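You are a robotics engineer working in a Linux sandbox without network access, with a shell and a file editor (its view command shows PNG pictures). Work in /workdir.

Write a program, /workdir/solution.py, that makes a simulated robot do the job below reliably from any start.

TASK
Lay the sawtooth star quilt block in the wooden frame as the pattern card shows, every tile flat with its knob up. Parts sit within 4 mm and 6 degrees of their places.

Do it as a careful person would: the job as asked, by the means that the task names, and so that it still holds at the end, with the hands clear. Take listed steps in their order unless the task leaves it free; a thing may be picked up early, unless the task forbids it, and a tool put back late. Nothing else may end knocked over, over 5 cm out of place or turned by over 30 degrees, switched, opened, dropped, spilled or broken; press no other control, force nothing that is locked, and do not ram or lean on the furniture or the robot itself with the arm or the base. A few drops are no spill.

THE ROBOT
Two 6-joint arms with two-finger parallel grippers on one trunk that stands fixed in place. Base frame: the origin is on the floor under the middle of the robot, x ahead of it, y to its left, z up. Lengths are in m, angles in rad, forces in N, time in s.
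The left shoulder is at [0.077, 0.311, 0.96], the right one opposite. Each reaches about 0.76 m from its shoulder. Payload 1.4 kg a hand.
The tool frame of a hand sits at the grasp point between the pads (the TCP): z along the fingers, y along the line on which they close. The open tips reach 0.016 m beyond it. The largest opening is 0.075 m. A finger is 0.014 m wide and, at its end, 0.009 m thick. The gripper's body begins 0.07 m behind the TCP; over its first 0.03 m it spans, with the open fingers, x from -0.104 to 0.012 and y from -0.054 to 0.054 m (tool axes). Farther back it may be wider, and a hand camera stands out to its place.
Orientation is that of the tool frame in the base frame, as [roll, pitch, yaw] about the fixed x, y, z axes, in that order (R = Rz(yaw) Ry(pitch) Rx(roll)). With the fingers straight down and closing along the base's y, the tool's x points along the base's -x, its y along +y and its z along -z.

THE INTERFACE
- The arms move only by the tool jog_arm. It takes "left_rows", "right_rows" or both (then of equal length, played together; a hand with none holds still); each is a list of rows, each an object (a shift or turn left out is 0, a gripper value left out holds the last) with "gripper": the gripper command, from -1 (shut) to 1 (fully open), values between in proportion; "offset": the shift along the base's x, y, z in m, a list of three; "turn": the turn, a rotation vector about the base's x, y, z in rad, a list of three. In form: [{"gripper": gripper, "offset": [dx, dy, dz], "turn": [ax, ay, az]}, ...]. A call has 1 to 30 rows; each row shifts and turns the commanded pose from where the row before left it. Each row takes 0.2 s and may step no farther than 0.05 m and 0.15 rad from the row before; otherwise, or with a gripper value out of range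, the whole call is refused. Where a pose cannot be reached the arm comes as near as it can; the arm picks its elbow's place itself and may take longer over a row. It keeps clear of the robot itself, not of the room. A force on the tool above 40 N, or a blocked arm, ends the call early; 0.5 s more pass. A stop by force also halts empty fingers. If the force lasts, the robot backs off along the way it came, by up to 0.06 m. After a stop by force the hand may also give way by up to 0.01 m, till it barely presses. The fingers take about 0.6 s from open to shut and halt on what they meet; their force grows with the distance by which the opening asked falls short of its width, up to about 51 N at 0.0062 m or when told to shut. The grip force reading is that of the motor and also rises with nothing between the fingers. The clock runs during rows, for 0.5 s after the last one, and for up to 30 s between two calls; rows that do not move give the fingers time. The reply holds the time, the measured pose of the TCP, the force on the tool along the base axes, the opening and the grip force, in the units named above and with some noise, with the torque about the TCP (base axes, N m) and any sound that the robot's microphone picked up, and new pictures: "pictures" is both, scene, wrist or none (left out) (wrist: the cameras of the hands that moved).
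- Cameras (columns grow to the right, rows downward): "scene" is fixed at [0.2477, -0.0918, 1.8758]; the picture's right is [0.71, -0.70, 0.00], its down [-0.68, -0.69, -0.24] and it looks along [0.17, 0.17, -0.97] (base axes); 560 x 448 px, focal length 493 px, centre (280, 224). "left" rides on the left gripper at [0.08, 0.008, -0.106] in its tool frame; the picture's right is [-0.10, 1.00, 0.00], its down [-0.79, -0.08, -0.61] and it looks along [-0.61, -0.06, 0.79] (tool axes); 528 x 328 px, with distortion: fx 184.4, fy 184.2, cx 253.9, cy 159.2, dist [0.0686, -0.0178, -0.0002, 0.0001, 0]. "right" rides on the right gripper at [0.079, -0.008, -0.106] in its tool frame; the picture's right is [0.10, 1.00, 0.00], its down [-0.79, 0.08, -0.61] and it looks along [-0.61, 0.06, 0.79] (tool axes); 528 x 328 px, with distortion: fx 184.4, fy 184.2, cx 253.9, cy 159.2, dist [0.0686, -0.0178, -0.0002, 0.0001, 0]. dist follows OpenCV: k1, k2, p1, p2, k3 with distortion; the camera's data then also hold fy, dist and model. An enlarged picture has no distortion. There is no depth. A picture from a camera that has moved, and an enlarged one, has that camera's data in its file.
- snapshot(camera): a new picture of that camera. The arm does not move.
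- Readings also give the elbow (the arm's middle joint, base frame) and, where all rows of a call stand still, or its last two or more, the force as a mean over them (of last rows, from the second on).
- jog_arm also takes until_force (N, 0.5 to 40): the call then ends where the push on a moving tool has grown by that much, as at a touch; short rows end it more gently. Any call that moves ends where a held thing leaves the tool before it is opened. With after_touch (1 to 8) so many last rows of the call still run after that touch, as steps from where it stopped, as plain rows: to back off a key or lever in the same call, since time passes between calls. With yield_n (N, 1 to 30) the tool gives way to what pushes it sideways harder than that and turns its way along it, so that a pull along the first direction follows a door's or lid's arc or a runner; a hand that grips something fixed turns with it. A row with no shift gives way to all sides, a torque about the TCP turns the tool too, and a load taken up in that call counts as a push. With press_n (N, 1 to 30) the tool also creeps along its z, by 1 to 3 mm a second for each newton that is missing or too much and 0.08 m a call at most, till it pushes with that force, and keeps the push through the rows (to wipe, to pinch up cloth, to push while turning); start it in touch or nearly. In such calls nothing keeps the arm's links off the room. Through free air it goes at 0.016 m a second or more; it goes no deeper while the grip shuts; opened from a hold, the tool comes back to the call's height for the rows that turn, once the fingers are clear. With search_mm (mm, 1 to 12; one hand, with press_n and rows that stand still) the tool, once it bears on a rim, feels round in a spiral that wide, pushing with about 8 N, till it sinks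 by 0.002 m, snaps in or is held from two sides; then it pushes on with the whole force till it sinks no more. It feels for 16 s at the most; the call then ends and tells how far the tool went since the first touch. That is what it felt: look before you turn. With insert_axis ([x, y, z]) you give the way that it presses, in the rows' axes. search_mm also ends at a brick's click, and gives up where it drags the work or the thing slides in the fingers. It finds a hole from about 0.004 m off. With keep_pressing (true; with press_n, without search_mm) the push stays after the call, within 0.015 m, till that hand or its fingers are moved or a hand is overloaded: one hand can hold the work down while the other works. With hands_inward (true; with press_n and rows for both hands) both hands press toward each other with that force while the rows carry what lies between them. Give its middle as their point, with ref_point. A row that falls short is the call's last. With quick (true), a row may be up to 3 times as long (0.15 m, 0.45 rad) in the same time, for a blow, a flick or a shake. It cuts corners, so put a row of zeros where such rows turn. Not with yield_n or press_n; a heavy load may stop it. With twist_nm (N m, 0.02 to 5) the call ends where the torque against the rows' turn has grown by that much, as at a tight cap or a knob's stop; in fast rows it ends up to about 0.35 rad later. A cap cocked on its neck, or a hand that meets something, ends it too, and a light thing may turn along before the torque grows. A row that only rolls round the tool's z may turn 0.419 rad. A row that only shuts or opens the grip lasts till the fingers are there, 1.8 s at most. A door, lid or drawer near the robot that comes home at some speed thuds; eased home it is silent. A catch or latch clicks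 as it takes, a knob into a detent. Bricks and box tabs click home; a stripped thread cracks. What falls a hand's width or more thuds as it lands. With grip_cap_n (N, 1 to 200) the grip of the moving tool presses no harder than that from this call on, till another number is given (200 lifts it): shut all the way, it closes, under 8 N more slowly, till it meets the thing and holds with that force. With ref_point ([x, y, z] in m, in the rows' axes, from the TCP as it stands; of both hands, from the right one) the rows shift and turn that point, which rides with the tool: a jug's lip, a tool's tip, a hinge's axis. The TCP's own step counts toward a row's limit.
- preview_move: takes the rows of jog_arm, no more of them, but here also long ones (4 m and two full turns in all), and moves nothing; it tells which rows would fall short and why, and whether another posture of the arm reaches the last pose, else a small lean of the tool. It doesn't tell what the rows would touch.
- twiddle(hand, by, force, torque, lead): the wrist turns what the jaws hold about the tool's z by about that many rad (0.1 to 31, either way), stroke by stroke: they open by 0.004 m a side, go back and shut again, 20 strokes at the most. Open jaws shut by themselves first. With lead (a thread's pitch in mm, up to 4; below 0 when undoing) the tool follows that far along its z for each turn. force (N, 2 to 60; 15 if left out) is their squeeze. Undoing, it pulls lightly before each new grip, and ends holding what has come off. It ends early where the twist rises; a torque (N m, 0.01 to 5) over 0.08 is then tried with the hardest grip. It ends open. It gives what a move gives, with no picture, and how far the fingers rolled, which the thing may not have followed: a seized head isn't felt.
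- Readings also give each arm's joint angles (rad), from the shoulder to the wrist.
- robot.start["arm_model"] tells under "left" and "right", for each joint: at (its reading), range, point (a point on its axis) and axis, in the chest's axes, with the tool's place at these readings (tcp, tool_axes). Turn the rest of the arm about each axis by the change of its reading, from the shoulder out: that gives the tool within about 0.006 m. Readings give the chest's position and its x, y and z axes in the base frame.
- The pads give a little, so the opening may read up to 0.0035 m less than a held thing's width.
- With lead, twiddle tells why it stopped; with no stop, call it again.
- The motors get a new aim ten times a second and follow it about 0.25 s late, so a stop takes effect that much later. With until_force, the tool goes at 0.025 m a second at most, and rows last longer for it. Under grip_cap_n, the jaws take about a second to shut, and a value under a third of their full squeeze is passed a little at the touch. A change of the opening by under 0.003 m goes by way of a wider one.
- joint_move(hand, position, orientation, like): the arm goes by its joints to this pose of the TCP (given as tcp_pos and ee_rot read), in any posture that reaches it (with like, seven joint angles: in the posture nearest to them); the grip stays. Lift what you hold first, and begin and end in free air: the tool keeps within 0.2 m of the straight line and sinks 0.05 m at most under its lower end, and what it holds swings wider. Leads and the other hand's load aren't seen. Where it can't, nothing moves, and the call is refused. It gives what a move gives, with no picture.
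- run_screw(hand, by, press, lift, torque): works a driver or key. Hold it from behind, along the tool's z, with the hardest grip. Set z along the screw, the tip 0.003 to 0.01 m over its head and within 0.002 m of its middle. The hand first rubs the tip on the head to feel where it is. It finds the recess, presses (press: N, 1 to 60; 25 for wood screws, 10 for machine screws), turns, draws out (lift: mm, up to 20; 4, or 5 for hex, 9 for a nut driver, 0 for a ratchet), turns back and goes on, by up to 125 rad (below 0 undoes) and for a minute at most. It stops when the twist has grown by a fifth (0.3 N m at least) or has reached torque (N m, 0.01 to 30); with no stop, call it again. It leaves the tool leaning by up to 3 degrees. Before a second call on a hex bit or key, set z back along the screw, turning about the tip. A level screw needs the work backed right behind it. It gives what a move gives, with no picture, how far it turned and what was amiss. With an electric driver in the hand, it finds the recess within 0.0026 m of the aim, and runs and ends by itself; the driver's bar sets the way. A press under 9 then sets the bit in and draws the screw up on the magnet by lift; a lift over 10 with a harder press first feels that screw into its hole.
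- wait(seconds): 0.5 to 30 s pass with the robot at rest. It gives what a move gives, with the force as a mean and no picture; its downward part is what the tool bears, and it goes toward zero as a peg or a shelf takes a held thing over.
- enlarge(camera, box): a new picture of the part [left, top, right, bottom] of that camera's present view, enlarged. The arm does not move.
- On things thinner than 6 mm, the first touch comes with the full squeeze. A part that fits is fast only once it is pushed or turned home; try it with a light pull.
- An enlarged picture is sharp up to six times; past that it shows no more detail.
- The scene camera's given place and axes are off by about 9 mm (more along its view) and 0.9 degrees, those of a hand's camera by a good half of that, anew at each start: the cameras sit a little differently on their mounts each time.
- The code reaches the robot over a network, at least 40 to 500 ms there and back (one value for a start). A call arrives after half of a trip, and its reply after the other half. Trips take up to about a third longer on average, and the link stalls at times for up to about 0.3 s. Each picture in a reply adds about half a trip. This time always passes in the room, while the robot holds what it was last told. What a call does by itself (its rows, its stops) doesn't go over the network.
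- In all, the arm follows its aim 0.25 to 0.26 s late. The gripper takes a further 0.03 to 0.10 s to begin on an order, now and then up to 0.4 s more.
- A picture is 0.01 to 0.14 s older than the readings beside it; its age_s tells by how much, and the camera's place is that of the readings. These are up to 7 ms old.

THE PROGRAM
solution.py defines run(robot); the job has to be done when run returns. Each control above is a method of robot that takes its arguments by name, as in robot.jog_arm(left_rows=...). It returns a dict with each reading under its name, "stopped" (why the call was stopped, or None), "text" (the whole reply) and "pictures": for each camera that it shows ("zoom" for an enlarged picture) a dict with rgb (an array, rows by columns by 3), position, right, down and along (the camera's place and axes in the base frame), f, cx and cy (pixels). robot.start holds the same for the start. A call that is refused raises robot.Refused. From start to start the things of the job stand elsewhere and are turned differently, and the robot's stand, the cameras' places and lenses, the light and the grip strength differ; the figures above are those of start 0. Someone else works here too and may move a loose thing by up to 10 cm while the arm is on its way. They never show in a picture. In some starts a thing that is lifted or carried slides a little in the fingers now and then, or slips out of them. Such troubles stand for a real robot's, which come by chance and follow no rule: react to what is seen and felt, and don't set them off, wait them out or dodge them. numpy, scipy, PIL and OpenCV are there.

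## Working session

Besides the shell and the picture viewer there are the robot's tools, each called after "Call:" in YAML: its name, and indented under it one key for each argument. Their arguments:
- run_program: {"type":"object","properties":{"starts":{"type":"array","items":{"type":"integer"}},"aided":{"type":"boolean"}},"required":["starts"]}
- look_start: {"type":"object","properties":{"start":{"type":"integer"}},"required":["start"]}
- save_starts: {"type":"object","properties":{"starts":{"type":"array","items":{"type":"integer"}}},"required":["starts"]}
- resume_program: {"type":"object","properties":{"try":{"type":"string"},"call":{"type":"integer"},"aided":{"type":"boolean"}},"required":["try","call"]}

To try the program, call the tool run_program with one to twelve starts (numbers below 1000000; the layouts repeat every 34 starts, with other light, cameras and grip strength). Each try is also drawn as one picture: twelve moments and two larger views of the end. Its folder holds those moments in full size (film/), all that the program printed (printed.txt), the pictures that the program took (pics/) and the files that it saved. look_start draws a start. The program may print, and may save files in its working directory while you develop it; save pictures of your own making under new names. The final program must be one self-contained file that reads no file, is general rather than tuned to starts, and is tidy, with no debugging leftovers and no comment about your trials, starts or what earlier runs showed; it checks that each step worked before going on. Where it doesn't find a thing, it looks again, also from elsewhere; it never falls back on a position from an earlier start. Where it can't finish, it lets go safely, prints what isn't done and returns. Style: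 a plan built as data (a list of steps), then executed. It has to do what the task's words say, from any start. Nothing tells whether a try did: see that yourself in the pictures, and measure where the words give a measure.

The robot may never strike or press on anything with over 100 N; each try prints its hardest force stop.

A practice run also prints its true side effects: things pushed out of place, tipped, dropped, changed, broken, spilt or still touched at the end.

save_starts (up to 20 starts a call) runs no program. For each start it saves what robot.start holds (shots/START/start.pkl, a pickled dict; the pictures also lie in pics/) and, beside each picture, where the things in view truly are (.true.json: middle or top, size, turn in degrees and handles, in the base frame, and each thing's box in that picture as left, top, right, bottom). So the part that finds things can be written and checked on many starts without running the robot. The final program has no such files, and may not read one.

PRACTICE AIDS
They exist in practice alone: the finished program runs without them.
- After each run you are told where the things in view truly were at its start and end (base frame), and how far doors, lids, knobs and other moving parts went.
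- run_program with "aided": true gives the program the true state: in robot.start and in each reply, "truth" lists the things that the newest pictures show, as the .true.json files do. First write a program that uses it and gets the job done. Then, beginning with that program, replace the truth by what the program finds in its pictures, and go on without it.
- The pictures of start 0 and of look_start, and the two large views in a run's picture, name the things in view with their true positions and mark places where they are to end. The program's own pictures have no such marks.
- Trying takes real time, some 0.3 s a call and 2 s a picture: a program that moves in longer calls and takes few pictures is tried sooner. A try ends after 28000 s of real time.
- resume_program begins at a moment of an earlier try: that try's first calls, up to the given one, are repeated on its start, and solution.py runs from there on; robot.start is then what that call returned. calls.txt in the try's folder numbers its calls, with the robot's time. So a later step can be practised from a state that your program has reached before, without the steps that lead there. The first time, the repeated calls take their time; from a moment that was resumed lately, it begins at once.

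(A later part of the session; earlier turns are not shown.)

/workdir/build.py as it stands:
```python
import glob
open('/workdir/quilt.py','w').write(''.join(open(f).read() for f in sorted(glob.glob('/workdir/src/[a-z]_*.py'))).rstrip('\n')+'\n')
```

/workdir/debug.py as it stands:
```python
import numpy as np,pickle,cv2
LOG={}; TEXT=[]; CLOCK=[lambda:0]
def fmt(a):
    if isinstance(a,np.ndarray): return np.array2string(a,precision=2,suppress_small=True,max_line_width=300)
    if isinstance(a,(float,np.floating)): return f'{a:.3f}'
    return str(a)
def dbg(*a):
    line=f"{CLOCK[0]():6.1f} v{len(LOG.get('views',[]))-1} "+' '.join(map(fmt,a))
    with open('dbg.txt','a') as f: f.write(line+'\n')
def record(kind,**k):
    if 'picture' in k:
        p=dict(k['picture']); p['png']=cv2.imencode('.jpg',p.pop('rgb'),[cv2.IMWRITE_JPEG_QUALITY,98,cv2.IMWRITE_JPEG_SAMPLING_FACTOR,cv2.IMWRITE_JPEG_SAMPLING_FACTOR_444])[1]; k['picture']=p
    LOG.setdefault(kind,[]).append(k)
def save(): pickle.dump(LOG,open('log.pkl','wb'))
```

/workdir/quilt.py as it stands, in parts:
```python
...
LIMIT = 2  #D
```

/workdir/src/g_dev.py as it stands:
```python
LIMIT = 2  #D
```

Call:
run_program:
  starts: [0,3,15]

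```text
start 0: the program ran to its end; ended at 172 s after 102 calls; force stops 0; side effects: none; picture: runs/008_start0/film.png
truly, at the start (base frame, m): quilt block frame middle [0.42, 0.06, 0.755], turned -90.0 degrees; square tile middle [0.402, 0.397, 0.76], turned 10.0 degrees; square tile middle [0.395, -0.123, 0.76], turned -106.0 degrees; square tile middle [0.652, 0.231, 0.752], turned 115.0 degrees; square tile middle [0.678, -0.104, 0.752], turned -46.0 degrees; large triangle tile middle [0.588, 0.434, 0.754], turned -72.0 degrees; large triangle tile middle [0.315, -0.288, 0.759], turned -79.0 degrees; large triangle tile middle [0.532, 0.246, 0.76], turned -107.0 degrees; large triangle tile middle [0.567, -0.236, 0.76], turned -93.0 degrees; small triangle tile middle [0.309, 0.403, 0.76], turned -18.0 degrees; small triangle tile middle [0.643, -0.014, 0.752], turned 152.0 degrees; small triangle tile middle [0.406, 0.311, 0.76], turned 2.0 degrees; small triangle tile middle [0.496, -0.199, 0.76], turned -58.0 degrees; small triangle tile middle [0.485, -0.108, 0.76], turned -175.0 degrees; small triangle tile middle [0.647, 0.337, 0.752], turned -71.0 degrees; small triangle tile middle [0.44, -0.327, 0.752], turned -37.0 degrees
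truly, at the end (base frame, m): quilt block frame middle [0.42, 0.06, 0.755], turned -90.0 degrees; square tile middle [0.488, 0.128, 0.766], turned 0.0 degrees; square tile middle [0.353, 0.128, 0.766], turned -89.0 degrees; square tile middle [0.652, 0.231, 0.752], turned 115.0 degrees; square tile middle [0.678, -0.104, 0.752], turned -46.0 degrees; large triangle tile middle [0.588, 0.435, 0.754], turned -72.0 degrees; large triangle tile middle [0.315, -0.288, 0.759], turned -79.0 degrees; large triangle tile middle [0.532, 0.246, 0.76], turned -107.0 degrees; large triangle tile middle [0.567, -0.236, 0.76], turned -93.0 degrees; small triangle tile middle [0.309, 0.403, 0.76], turned -18.0 degrees; small triangle tile middle [0.643, -0.014, 0.752], turned 152.0 degrees; small triangle tile middle [0.406, 0.311, 0.76], turned 2.0 degrees; small triangle tile middle [0.496, -0.199, 0.76], turned -58.0 degrees; small triangle tile middle [0.485, -0.108, 0.76], turned -175.0 degrees; small triangle tile middle [0.647, 0.337, 0.752], turned -71.0 degrees; small triangle tile middle [0.44, -0.327, 0.752], turned -37.0 degrees

start 3: the program ran to its end; ended at 175 s after 102 calls; force stops 0; side effects: none; picture: runs/008_start3/film.png
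truly, at the start (base frame, m): quilt block frame middle [0.42, 0.01, 0.755], turned -90.0 degrees; square tile middle [0.394, 0.272, 0.76], turned -165.0 degrees; square tile middle [0.461, -0.265, 0.76], turned -90.0 degrees; square tile middle [0.474, 0.374, 0.756], turned 69.0 degrees; square tile middle [0.662, -0.321, 0.752], turned 21.0 degrees; large triangle tile middle [0.605, 0.082, 0.759], turned -178.0 degrees; large triangle tile middle [0.257, -0.213, 0.755], turned 132.0 degrees; large triangle tile middle [0.64, 0.201, 0.752], turned 110.0 degrees; large triangle tile middle [0.551, -0.265, 0.76], turned 94.0 degrees; small triangle tile middle [0.364, 0.38, 0.752], turned 65.0 degrees; small triangle tile middle [0.394, -0.202, 0.76], turned -17.0 degrees; small triangle tile middle [0.297, 0.32, 0.76], turned 96.0 degrees; small triangle tile middle [0.481, -0.345, 0.755], turned -21.0 degrees; small triangle tile middle [0.525, -0.171, 0.76], turned 112.0 degrees; small triangle tile middle [0.568, 0.376, 0.752], turned 175.0 degrees; small triangle tile middle [0.651, -0.191, 0.752], turned 126.0 degrees
truly, at the end (base frame, m): quilt block frame middle [0.42, 0.01, 0.755], turned -90.0 degrees; square tile middle [0.352, 0.077, 0.766], turned -180.0 degrees; square tile middle [0.461, -0.265, 0.76], turned -90.0 degrees; square tile middle [0.488, 0.078, 0.766], turned 0.0 degrees; square tile middle [0.662, -0.321, 0.752], turned 21.0 degrees; large triangle tile middle [0.605, 0.082, 0.759], turned -177.0 degrees; large triangle tile middle [0.257, -0.213, 0.755], turned 132.0 degrees; large triangle tile middle [0.64, 0.201, 0.752], turned 110.0 degrees; large triangle tile middle [0.551, -0.265, 0.76], turned 94.0 degrees; small triangle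 tile middle [0.364, 0.38, 0.752], turned 65.0 degrees; small triangle tile middle [0.394, -0.202, 0.76], turned -17.0 degrees; small triangle tile middle [0.297, 0.32, 0.76], turned 96.0 degrees; small triangle tile middle [0.481, -0.345, 0.755], turned -22.0 degrees; small triangle tile middle [0.525, -0.171, 0.76], turned 112.0 degrees; small triangle tile middle [0.568, 0.376, 0.752], turned 175.0 degrees; small triangle tile middle [0.651, -0.191, 0.752], turned 126.0 degrees

start 15: the program ran to its end; ended at 19 s after 12 calls; force stops 0; side effects: none; picture: runs/008_start15/film.png
truly, at the start (base frame, m): quilt block frame middle [0.42, 0.01, 0.755], turned -90.0 degrees; square tile middle [0.568, 0.277, 0.76], turned -29.0 degrees; square tile middle [0.462, -0.343, 0.757], turned 80.0 degrees; square tile middle [0.634, 0.096, 0.752], turned 179.0 degrees; square tile middle [0.432, -0.267, 0.76], turned -168.0 degrees; large triangle tile middle [0.474, 0.376, 0.755], turned -90.0 degrees; large triangle tile middle [0.637, -0.192, 0.754], turned -179.0 degrees; large triangle tile middle [0.569, 0.188, 0.76], turned 136.0 degrees; large triangle tile middle [0.566, -0.316, 0.76], turned 42.0 degrees; small triangle tile middle [0.413, 0.288, 0.76], turned -11.0 degrees; small triangle tile middle [0.361, -0.157, 0.76], turned -96.0 degrees; small triangle tile middle [0.58, -0.031, 0.76], turned -79.0 degrees; small triangle tile middle [0.26, -0.261, 0.756], turned -91.0 degrees; small triangle tile middle [0.248, -0.098, 0.752], turned -57.0 degrees; small triangle tile middle [0.459, 0.191, 0.76], turned 20.0 degrees; small triangle tile middle [0.485, -0.167, 0.76], turned 70.0 degrees
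truly, at the end (base frame, m): quilt block frame middle [0.42, 0.01, 0.755], turned -90.0 degrees; square tile middle [0.568, 0.277, 0.76], turned -29.0 degrees; square tile middle [0.462, -0.343, 0.757], turned 80.0 degrees; square tile middle [0.634, 0.096, 0.752], turned 179.0 degrees; square tile middle [0.432, -0.267, 0.76], turned -168.0 degrees; large triangle tile middle [0.474, 0.376, 0.755], turned -90.0 degrees; large triangle tile middle [0.637, -0.192, 0.754], turned -179.0 degrees; large triangle tile middle [0.569, 0.188, 0.76], turned 136.0 degrees; large triangle tile middle [0.566, -0.316, 0.76], turned 42.0 degrees; small triangle tile middle [0.413, 0.288, 0.76], turned -11.0 degrees; small triangle tile middle [0.361, -0.157, 0.76], turned -96.0 degrees; small triangle tile middle [0.58, -0.031, 0.76], turned -79.0 degrees; small triangle tile middle [0.26, -0.261, 0.756], turned -91.0 degrees; small triangle tile middle [0.248, -0.098, 0.752], turned -57.0 degrees; small triangle tile middle [0.459, 0.191, 0.76], turned 20.0 degrees; small triangle tile middle [0.485, -0.167, 0.76], turned 70.0 degrees
Not done: joint_move was refused: it found no way there; nothing moved.
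```

```bash
cd /workdir
cut -c1-170 runs/008_start0/dbg.txt; cut -c1-200 runs/008_start15/dbg.txt; cut -c1-250 runs/008_start15/calls.txt | tail -4
```

```text
   5.0 v0 fingers left 0.944 [-4.18 -2.82  2.94]
   5.0 v1 frame 0.959 387 [  3.72 -11.6  -38.81 -23.03  51.66   0.02] sd [3.07 2.93 1.64 0.18 0.11 0.32]
   9.5 v2 frame 0.931 392 [10.1   0.63 -2.38 -3.73  5.68 -0.86] sd [1.43 1.7  0.87 0.04 0.06 0.11]
  15.9 v3 frame 0.980 402 [-15.42   9.39   2.97  -5.15   3.    -0.06] sd [1.71 1.53 0.85 0.06 0.04 0.11]
  19.7 v4 frame 0.965 402 [ 3.72  6.14 -9.73 -2.41 -2.52  1.14] sd [1.6  1.46 0.82 0.05 0.04 0.1 ]
  29.3 v5 fingers right 0.917 [ 7.08 -1.32 -2.68]
  29.3 v6 frame 0.912 491 [ -3.8   15.97 -29.88   5.11  -1.08 -10.49] sd [3.26 3.79 1.67 0.15 0.22 0.41]
  33.1 v7 frame 0.934 391 [12.86 -3.47  1.5  -0.19  1.53  4.24] sd [1.39 1.07 0.95 0.09 0.05 0.09]
  38.7 v8 frame 0.921 418 [ 1.73  8.28 -1.14 -2.04 -0.25  1.46] sd [1.1  1.38 0.84 0.04 0.07 0.09]
  42.5 v9 frame 0.902 400 [-4.2   2.6   1.81 -1.68  0.43 -0.78] sd [1.33 1.4  0.89 0.06 0.05 0.11]
  52.2 v11 card [0.71 0.13 0.94] [-0.87 -0.    0.49] [0.37 0.17 1.14] ['g', 'g', 'g', 'g', 'r', 'r', 'r', 'r', 'y', 'y', 'y', 'y', 'b', 'b', 'b', 'b']
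  56.1 v13 spot red 0.895 87 [266.86 316.03 748.95] 11.862 77.816
  56.1 v13 spot yellow 0.908 149 [295.02 414.61 747.99] 23.898 -107.348
  56.1 v13 spot yellow 0.846 122 [391.55 325.94 748.75] 0.408 -87.920
  56.1 v14 spot green 0.841 140 [396.71 403.5  749.4 ] 1.060 10.601
  56.1 v15 spot blue 0.810 133 [521.86 254.18 749.98] 0.507 -106.425
  56.1 v16 spot blue 0.776 167 [576.59 438.94 747.01] 9.537 -72.065
  69.9 v19 spot red 0.875 149 [ 481.76 -112.52  754.2 ] 0.347 5.696
  69.9 v19 spot yellow 0.859 140 [ 503.88 -178.67  755.33] 0.610 -147.775
  69.9 v19 spot blue 0.852 197 [ 568.27 -228.04  755.88] 0.611 -92.807
  76.8 v21 spot green 0.883 160 [ 396.4  -122.84  754.11] 0.322 74.501
  85.3 v23 spot blue 0.885 176 [ 314.68 -285.43  752.78] 8.812 -78.895
  85.3 v24 spot green 0.135 152 [ 393.58 -429.95  782.67] 26.911 24.014
  85.3 v24 spot green 0.150 153 [ 400.34 -421.6   774.68] 23.993 2.064
  85.3 v24 spot green 0.158 153 [ 411.63 -450.68  757.39] 29.646 21.802
  85.3 v24 spot yellow 0.174 129 [ 382.4  -444.49  762.04] 29.696 144.375
  85.3 v24 spot yellow 0.252 129 [ 395.64 -462.79  730.23] 58.378 148.067
  85.3 v25 spot red 0.861 128 [ 457.46 -322.8   746.57] 0.732 143.281
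  85.3 v25 spot yellow 0.275 120 [ 527.63 -410.91  770.34] 11.425 125.912
  97.2 v27 spot yellow 0.268 116 [ 535.84 -427.67  753.43] 47.401 -152.562
  97.2 v27 missing [2, 1, 1, 0]
  97.2 v27 choose green [67.94 67.94] [0.21  inf] [396.71 403.5  749.4 ]
 105.5 v28 tile green 0.823 128 [ 7.75  3.41 -2.29  0.68 -1.04  1.02]
 105.5 v28 grasp left 0.030 0.000 [0.25 0.71 1.72 0.71 0.03 0.12]
 107.4 v29 tile green 0.870 116 [-3.48 -5.3  -3.7   0.82 -0.71 -0.19]
 107.4 v29 pick error 3.199 [ 1.61 -0.66 -4.59]
 113.5 v29 pick left [ 2.11 -0.37  0.35]
 116.3 v30 held 0.820 94 [  5.33 -22.38   8.49  -0.31  -0.08  -1.55] 0.010
 116.3 v30 grip [ 3.57 34.84 16.   -1.81 -0.04 -1.64]
 116.3 v30 destination True [487.23 131.13 758.77] [-0.36  1.15  0.86  1.16 -0.01 -0.33]
 120.0 v31 frame 0.963 215 [7.59 0.44 5.32 1.05 1.4  0.08] sd [1.86 2.29 1.1  0.06 0.07 0.17]
 120.0 v31 held 0.830 93 [12.83 22.67  2.95  0.16  0.04  0.32] 0.010
 120.0 v31 entry [-0.51 -0.  ] 1.160
 120.0 v31 insert h 23.959 25.551 off [  1.08 -70.48  21.23   9.75  -0.2    0.  ] room 0.496
 121.8 v32 frame 0.978 180 [ 3.16 -0.67 -3.65  0.36 -1.46  1.99] sd [1.95 2.39 1.26 0.07 0.06 0.18]
 121.8 v32 held 0.878 92 [ 0.61  4.22 -0.18 -0.32  0.29  0.45] 0.010
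 121.8 v32 insert h -1.264 -0.954 off [-2.14 -4.91 -2.29  1.3  -1.06  0.11] room 0.053
 128.2 v33 frame 0.940 182 [ 2.84  1.72 -2.12 -0.86 -0.68  0.47] sd [2.   2.33 1.35 0.07 0.07 0.18]
 128.2 v33 held 0.872 67 [ 8.14 -4.76  2.82  0.05 -0.24  0.3 ] 0.010
 128.2 v33 insert h 2.710 4.249 off [10.67 11.33 -2.35 -0.87  0.11  0.  ] room 0.756
 130.2 v34 frame 0.966 178 [ 0.08  2.89 -1.27 -0.32 -0.33  0.78] sd [1.91 2.36 1.21 0.07 0.06 0.18]
 130.2 v34 held 0.867 67 [-5.49 -1.49 -2.18 -0.28 -0.06  0.13] 0.010
 130.2 v34 insert h -4.460 -4.153 off [ 1.21  5.76 -4.99  0.85 -0.35  3.31] room 0.699
 133.6 v34 release [  0.68 -14.78   1.99   0.88   0.32   3.21]
 136.4 v35 frame 0.930 215 [ 4.46  2.09  0.35 -1.15  0.55  1.53] sd [1.94 2.35 1.16 0.06 0.07 0.18]
 136.4 v35 judge green 0.811 99 [-7.69 -3.89  2.97  0.81  0.39 -0.7 ]
 136.4 v35 laid [5.47 0.47 0.46]
 136.4 v35 choose green [-67.94  67.94] [0.3  0.37] [ 396.4  -122.84  754.11]
 140.4 v36 tile green 0.881 160 [ -7.7  -11.18   6.18   5.    -0.49   2.04]
 140.4 v36 grasp left 0.324 18.000 [-0.91  1.14  0.87  0.8   0.04 -0.07]
 142.3 v37 tile green 0.883 149 [ 1.51 -1.78  0.2  -0.19  0.81  0.03]
 142.3 v37 pick error 4.986 [-1.83  1.2  -7.31]
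 144.0 v37 pick left [ 0.41  1.78 -0.45]
 146.9 v38 held 0.882 118 [ 11.5  -12.51  -1.51  -0.94  -0.14  -0.94] 0.010
 146.9 v38 grip [  7.91 -20.12   1.53   0.04   0.54  -0.77]
 146.9 v38 destination True [351.11 129.46 758.38] [-0.56  0.42  2.16  0.27  0.02  0.02]
 150.4 v39 frame 0.763 338 [ 4.24 -6.82  8.99  4.35 -0.66 -1.62] sd [1.85 1.8  0.93 0.16 0.15 0.22]
 150.4 v39 held 0.689 115 [-1.7  -4.88 -1.41 -0.52  0.23  0.06] 0.010
 150.4 v39 entry [ 0.51 -0.  ] 1.160
 150.4 v39 insert h 22.901 23.296 off [-38.2  -72.64   3.14  17.78  -9.42   0.  ] room -16.148
 152.4 v40 frame 0.763 355 [ 7.45 -3.62  3.88  0.52  0.33 -0.11] sd [1.77 1.74 0.91 0.14 0.14 0.2 ]
 152.4 v40 held 0.719 114 [-0.89 -3.01 -0.58 -0.06 -0.08  0.05] 0.010
 152.4 v40 insert h 20.281 20.968 off [-25.69 -51.49   2.18   9.45  -4.47   0.  ] room -7.808
 154.3 v41 frame 0.775 333 [ 9.78 -8.68  4.37  0.24  0.9   0.69] sd [1.51 1.94 0.86 0.14 0.12 0.17]
 154.3 v41 held 0.812 116 [-1.95  6.69  1.04  0.26  0.18  0.05] 0.010
 154.3 v41 insert h 4.330 4.538 off [ -4.56 -14.14   3.05   2.18  -1.16   0.  ] room -0.577
 160.6 v42 frame 0.795 336 [ 6.78 -7.82 -1.91 -0.59 -1.42  1.2 ] sd [1.5  1.95 0.88 0.14 0.12 0.17]
 160.6 v42 held 0.841 114 [-0.71  2.75  1.11  0.13 -0.26 -0.11] 0.010
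 160.6 v42 insert h 1.517 1.815 off [-6.18 -1.89 -7.05 -1.05 -0.34  0.  ] room 0.665
 162.6 v43 frame 0.776 299 [ 4.93 -7.08  0.6   0.08 -0.25  1.19] sd [1.62 1.84 0.91 0.15 0.13 0.18]
 162.6 v43 held 0.825 69 [-6.21  7.83 -0.41  0.41  0.3  -0.61] 0.010
 162.6 v43 insert h -4.196 -2.903 off [-17.55 -11.85  -5.6    0.67  -0.58   2.55] room 0.460
 164.5 v43 release [20.2  15.93  2.51 -0.21  0.7   1.3 ]
 167.4 v44 frame 0.814 409 [ 5.2  -2.02 -1.73  0.36 -0.86  0.71] sd [1.57 1.34 0.89 0.12 0.12 0.15]
 167.4 v44 judge green 0.859 114 [-15.37  -5.42   9.4    2.06  -0.26  -2.29]
 167.4 v44 laid [10.74  0.76  0.67]
   5.0 v0 fingers left 0.926 [-3.78  4.84 -9.34]
   5.0 v1 frame 0.907 493 [-40.94 -17.56 -19.45 -26.44 -11.37   4.29] sd [2.98 2.88 1.73 0.16 0.14 0.3 ]
   8.4 v2 frame 0.901 485 [ 0.03 -5.33 -1.58 -1.19  0.42 -1.47] sd [1.47 1.48 0.88 0.07 0.08 0.15]
  14.2 v3 frame 0.997 290 [-3.3  20.62  9.26 -6.81  4.77 -2.47] sd [2.4  2.3  1.31 0.1  0.1  0.27]
  16.5 v4 frame 0.990 287 [-3.35  0.56  1.46  0.45  0.78 -0.84] sd [2.42 2.31 1.35 0.1  0.1  0.26]
8 14.6 s enlarge
9 16.5 s jog_arm
10 16.8 s enlarge
11 18.8 s jog_arm
```

```bash
cd /workdir; ls; ls runs; wc -l src/*.py
```

```text
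__pycache__
ana1.py
ana2.py
ana3.py
build.py
debug.py
dev.py
ffits.pkl
geo1.py
geo2.py
kin0.py
mont.py
pics
quilt.py
runs
shots
solution.py
src
start0
t1.py
t2.py
t3.py
t3b.py
t4.py
t5.py
t6.py
t7.py
t8.py
t9.py
tfits.pkl
tips.pkl
truth.py
v
003_start0
004_start0
005_start0
006_start1
006_start2
006_start4
007_start0
007_start15
007_start21
007_start26
007_start3
007_start32
008_start0
008_start15
008_start3
   79 src/a_geometry.py
  162 src/b_things.py
  289 src/c_vision.py
  341 src/d_arm.py
   92 src/e_routes.py
  478 src/f_job.py
    1 src/g_dev.py
 1442 total
```

```bash
cd /workdir; cat src/a_geometry.py src/b_things.py build.py debug.py src/g_dev.py
```

```text
"""Lay the sawtooth star quilt block in its frame, as the pattern card shows.

The hand cameras do all the measuring: edge models of the frame and the tiles are fitted
to their pictures, so that hand, tile and frame are known relative to one another.
Poses are 4 x 4 matrices in the base frame; lengths are in m and angles in rad.
"""
from dataclasses import dataclass, field

import cv2
import numpy as np
from scipy.linalg import block_diag
from scipy.optimize import linear_sum_assignment, minimize
from scipy.spatial.transform import Rotation

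inv, norm = np.linalg.inv, np.linalg.norm
UP = np.array([0.0, 0.0, 1.0])


import sys; sys.path.insert(0, "/workdir"); from debug import dbg, record, save  #D


class Trouble(Exception):
    """A step did not work."""


# ---------------------------------------------------------------- poses

def make_pose(turn=(0, 0, 0), shift=(0, 0, 0)):
    """The pose with this rotation vector and this position."""
    pose = np.eye(4)
    pose[:3, :3] = cv2.Rodrigues(np.array(turn, float))[0]
    pose[:3, 3] = shift
    return pose


def flat_pose(place, yaw=0.0):
    return make_pose((0, 0, yaw), place)


def apply(pose, points):
    return np.asarray(points) @ pose[:3, :3].T + pose[:3, 3]


def nudged(pose, step):
    """The pose turned about its own origin by step[:3] and shifted by step[3:]."""
    moved = make_pose(step[:3]) @ pose
    moved[:3, 3] = pose[:3, 3] + step[3:]
    return moved


def raised(pose, height):
    return make_pose(shift=(0, 0, height)) @ pose


def difference(pose, origin):
    """The step that nudges origin into pose."""
    turn = Rotation.from_matrix(pose[:3, :3] @ origin[:3, :3].T).as_rotvec()
    return np.r_[turn, pose[:3, 3] - origin[:3, 3]]


def yaw_of(pose):
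    return np.arctan2(pose[1, 0] - pose[0, 1], pose[0, 0] + pose[1, 1])


def tilt_of(pose):
    return np.arccos(np.clip(pose[2, 2], -1, 1))


def apart(pose, other):
    """The level distance between two poses."""
    return norm(pose[:2, 3] - other[:2, 3])


def ring(count):
    """Level unit vectors all round."""
    angles = np.arange(count) * 2 * np.pi / count
    return np.c_[np.cos(angles), np.sin(angles), np.zeros(count)]


# ---------------------------------------------------------------- the things

# The frame's origin is the middle of its underside; a tile's is under its knob.
FRAME_OUTER, FRAME_INNER, PLATE_HALF = 0.108, 0.0911, 0.04478
FLOOR_TOP, PLATE_TOP, RIM_TOP = 0.006, 0.014, 0.015
PETAL_TIP, PETAL_WAIST, PETAL_HALF = 0.04186, 0.02651, 0.00513
TILE_THICK, KNOB_TOP, KNOB_RADIUS, KNOB_BEVEL = 0.0083, 0.0238, 0.0059, 0.001
OUTLINES = {
    "square": np.array([[-1, -1], [1, -1], [1, 1], [-1, 1]]) * 0.022,
    "small": (np.array([[0, 0], [1, 0], [0, 1]]) - (1 - 0.5 ** 0.5)) * 0.0432,
    "large": (np.array([[-1, 0], [1, 0], [0, 1]]) - [0, 2 ** 0.5 - 1]) * 0.0436,
}
KIND_OF = {"green": "square", "red": "small", "yellow": "small", "blue": "large"}


CARD_BLOCK = 0.16       # the width of the block's picture on the card
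CHANNEL = (PLATE_HALF + FRAME_INNER) / 2


@dataclass(eq=False)
class Tile:
    """A loose tile."""
    colour: str
    pose: np.ndarray

    @property
    def kind(self):
        return KIND_OF[self.colour]


@dataclass(eq=False)
class Slot:
    """A place in the block. All poses are in the frame's axes."""
    kind: str
    pose: np.ndarray
    snug: np.ndarray            # the shift from there that leaves the next tiles most room
    colour: str = None
    laid: np.ndarray = None     # the pose of the tile that lies there

    def turns(self):
        """The poses in which a tile fits."""
        count = 4 if self.kind == "square" else 1
        return [self.pose @ flat_pose((0, 0, 0), quarter * np.pi / 2) for quarter in range(count)]


def block_slots():
    """The sixteen slots, in the order of laying: corners, star points, large triangles."""
    inset = -OUTLINES["small"][0, 0] + 0.0012
    point = np.array([PLATE_HALF + inset, CHANNEL - OUTLINES["square"][2, 0] - inset + 0.0004])
    large = FRAME_INNER + OUTLINES["large"][0, 1] - 0.0015
    far_side = [("square", (CHANNEL, CHANNEL), 0, (0.001, 0.001)),
                ("small", point, -90, (-0.001, 0.0015)),
                ("small", point * [1, -1], 0, (-0.001, -0.0015)),
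                ("large", (large, 0), 90, (0, 0))]
    sides = [flat_pose((0, 0, 0), quarter * np.pi / 2) for quarter in range(4)]
    return [Slot(kind, side @ flat_pose((*place, FLOOR_TOP), np.radians(yaw)), apply(side, (*snug, 0)))
            for kind, place, yaw, snug in far_side for side in sides]


def square_outline(half, middle=(0, 0, 0)):
    return np.sign(OUTLINES["square"]) * half + np.asarray(middle)[:2]


def outline_at(kind, pose):
    return apply(pose, tile_body(kind)[:len(OUTLINES[kind])])[:, :2]


def gap(outline, other):
    """How far two convex outlines are apart; below zero, how far they overlap."""
    widest = -np.inf
    for first, second in ((outline, other), (other, outline)):
        sides = np.roll(first, -1, 0) - first
        outs = sides[:, ::-1] * [1, -1] / norm(sides, axis=1)[:, None]
        widest = max(widest, ((second[None] - first[:, None]) * outs[:, None]).sum(2).min(1).max())
    return widest


def prism(outline, bottom, top):
    return np.vstack([np.c_[outline, np.full(len(outline), z)] for z in (bottom, top)])


def tile_body(kind):
    return prism(OUTLINES[kind], 0, TILE_THICK)


def knob_body():
    return prism(ring(16)[:, :2] * KNOB_RADIUS, TILE_THICK, KNOB_TOP)


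def edge(start, end, outward, count, marked):
    """Samples of a straight edge, one a row: point, tangent, outward direction and mark.

    Across a marked edge the thing's own colour measure falls in the outward direction."""
    start, end = np.asarray(start, float), np.asarray(end, float)
    points = start + (end - start) * ((np.arange(count) + 1) / (count + 1))[:, None]
    return np.c_[points, np.tile(np.r_[end - start, outward, marked], (count, 1))]


def frame_edges(eye):
    """The frame's edges that can be seen from eye; marked where whiteness falls."""
    rows = []
    for out in ring(4):
        along = np.cross(UP, out)

        def side(half, z, outward, count, marked):
            middle = out * half + UP * z
            return edge(middle - along * half, middle + along * half, outward, count, marked)

        rows += [side(PLATE_HALF, PLATE_TOP, out, 24, 1), side(FRAME_INNER, RIM_TOP, out, 36, 0)]
        if eye @ out > FRAME_OUTER:
            rows += [side(FRAME_OUTER, 0, -out, 36, 1), side(FRAME_OUTER, RIM_TOP, out, 36, 0)]
        else:
            rows.append(side(FRAME_OUTER, RIM_TOP, -out, 36, 1))
    for out in ring(16):
        for across in (np.cross(UP, out), np.cross(out, UP)):
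            waist = out * PETAL_WAIST + across * PETAL_HALF + UP * PLATE_TOP
            rows.append(edge(waist, out * PETAL_TIP + UP * PLATE_TOP, -across, 3, 1))
    return np.vstack(rows)


def tile_edges(kind, eye, sunk=False):
    """A tile's edges that can be seen from eye; marked where its colour ends.

    Of a tile that is sunk in the frame only the top and the knob count."""
    corners = np.c_[OUTLINES[kind], np.zeros(len(OUTLINES[kind]))]
    sides = np.roll(corners, -1, 0) - corners
    outs = np.cross(sides, UP) / norm(sides, axis=1)[:, None]
    facing = ((eye - corners) * outs).sum(1) / norm(eye)
    top, rows = UP * TILE_THICK, []
    for i, (corner, side, out) in enumerate(zip(corners, sides, outs)):
        count = round(norm(side) / 0.0022)
        if facing[i] > 0 and not sunk:
            rows.append(edge(corner, corner + side, -UP, count, 1))
        if sunk or not 0 < facing[i] < 0.12:
            rows.append(edge(corner + top, corner + side + top, out, count, facing[i] <= 0))
        if (facing[i] > 0) != (facing[i - 1] > 0) and not sunk:
            rows.append(edge(corner, corner + top, -side if facing[i] > 0 else sides[i - 1], 3, 1))
    rows = np.vstack(rows)
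    rows = rows[~behind_knob(rows[:, :3], eye)]
    toward = np.r_[eye[:2], 0] / norm(eye[:2])
    knob = []
    for across in (np.cross(UP, toward), np.cross(toward, UP)):
        foot = across * KNOB_RADIUS
        knob.append(edge(foot + top, foot + UP * (KNOB_TOP - KNOB_BEVEL), -across, 7, 0))
    for out in ring(20):
        point, along = out * KNOB_RADIUS, np.cross(UP, out) * 1e-4
        point = point + (top if out @ toward > 0 else UP * (KNOB_TOP - KNOB_BEVEL))
        knob.append(edge(point - along, point + along, -out, 1, 0))
    knob = np.vstack(knob)
    behind = knob[:, :3] + (knob[:, :3] - eye) * ((knob[:, 2:3] - TILE_THICK) / (eye[2] - knob[:, 2:3]))
    knob[:, 9] = (((behind[:, None] - corners) * outs).sum(2) < -0.001).all(1)
    return np.vstack([rows, knob])


def behind_knob(points, eye):
    """Which points of a tile its own knob hides from eye."""
    rays = eye - points
    nearest = -(points[:, :2] * rays[:, :2]).sum(1) / (rays[:, :2] ** 2).sum(1)
    spots = points + rays * np.clip(nearest, 0, (KNOB_TOP - points[:, 2]) / rays[:, 2])[:, None]
    return norm(spots[:, :2], axis=1) < KNOB_RADIUS + 0.001


import glob
open('/workdir/quilt.py','w').write(''.join(open(f).read() for f in sorted(glob.glob('/workdir/src/[a-z]_*.py'))).rstrip('\n')+'\n')
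import numpy as np,pickle,cv2
LOG={}; TEXT=[]; CLOCK=[lambda:0]
def fmt(a):
    if isinstance(a,np.ndarray): return np.array2string(a,precision=2,suppress_small=True,max_line_width=300)
    if isinstance(a,(float,np.floating)): return f'{a:.3f}'
    return str(a)
def dbg(*a):
    line=f"{CLOCK[0]():6.1f} v{len(LOG.get('views',[]))-1} "+' '.join(map(fmt,a))
    with open('dbg.txt','a') as f: f.write(line+'\n')
def record(kind,**k):
    if 'picture' in k:
        p=dict(k['picture']); p['png']=cv2.imencode('.jpg',p.pop('rgb'),[cv2.IMWRITE_JPEG_QUALITY,98,cv2.IMWRITE_JPEG_SAMPLING_FACTOR,cv2.IMWRITE_JPEG_SAMPLING_FACTOR_444])[1]; k['picture']=p
    LOG.setdefault(kind,[]).append(k)
def save(): pickle.dump(LOG,open('log.pkl','wb'))
LIMIT = 2  #D
```

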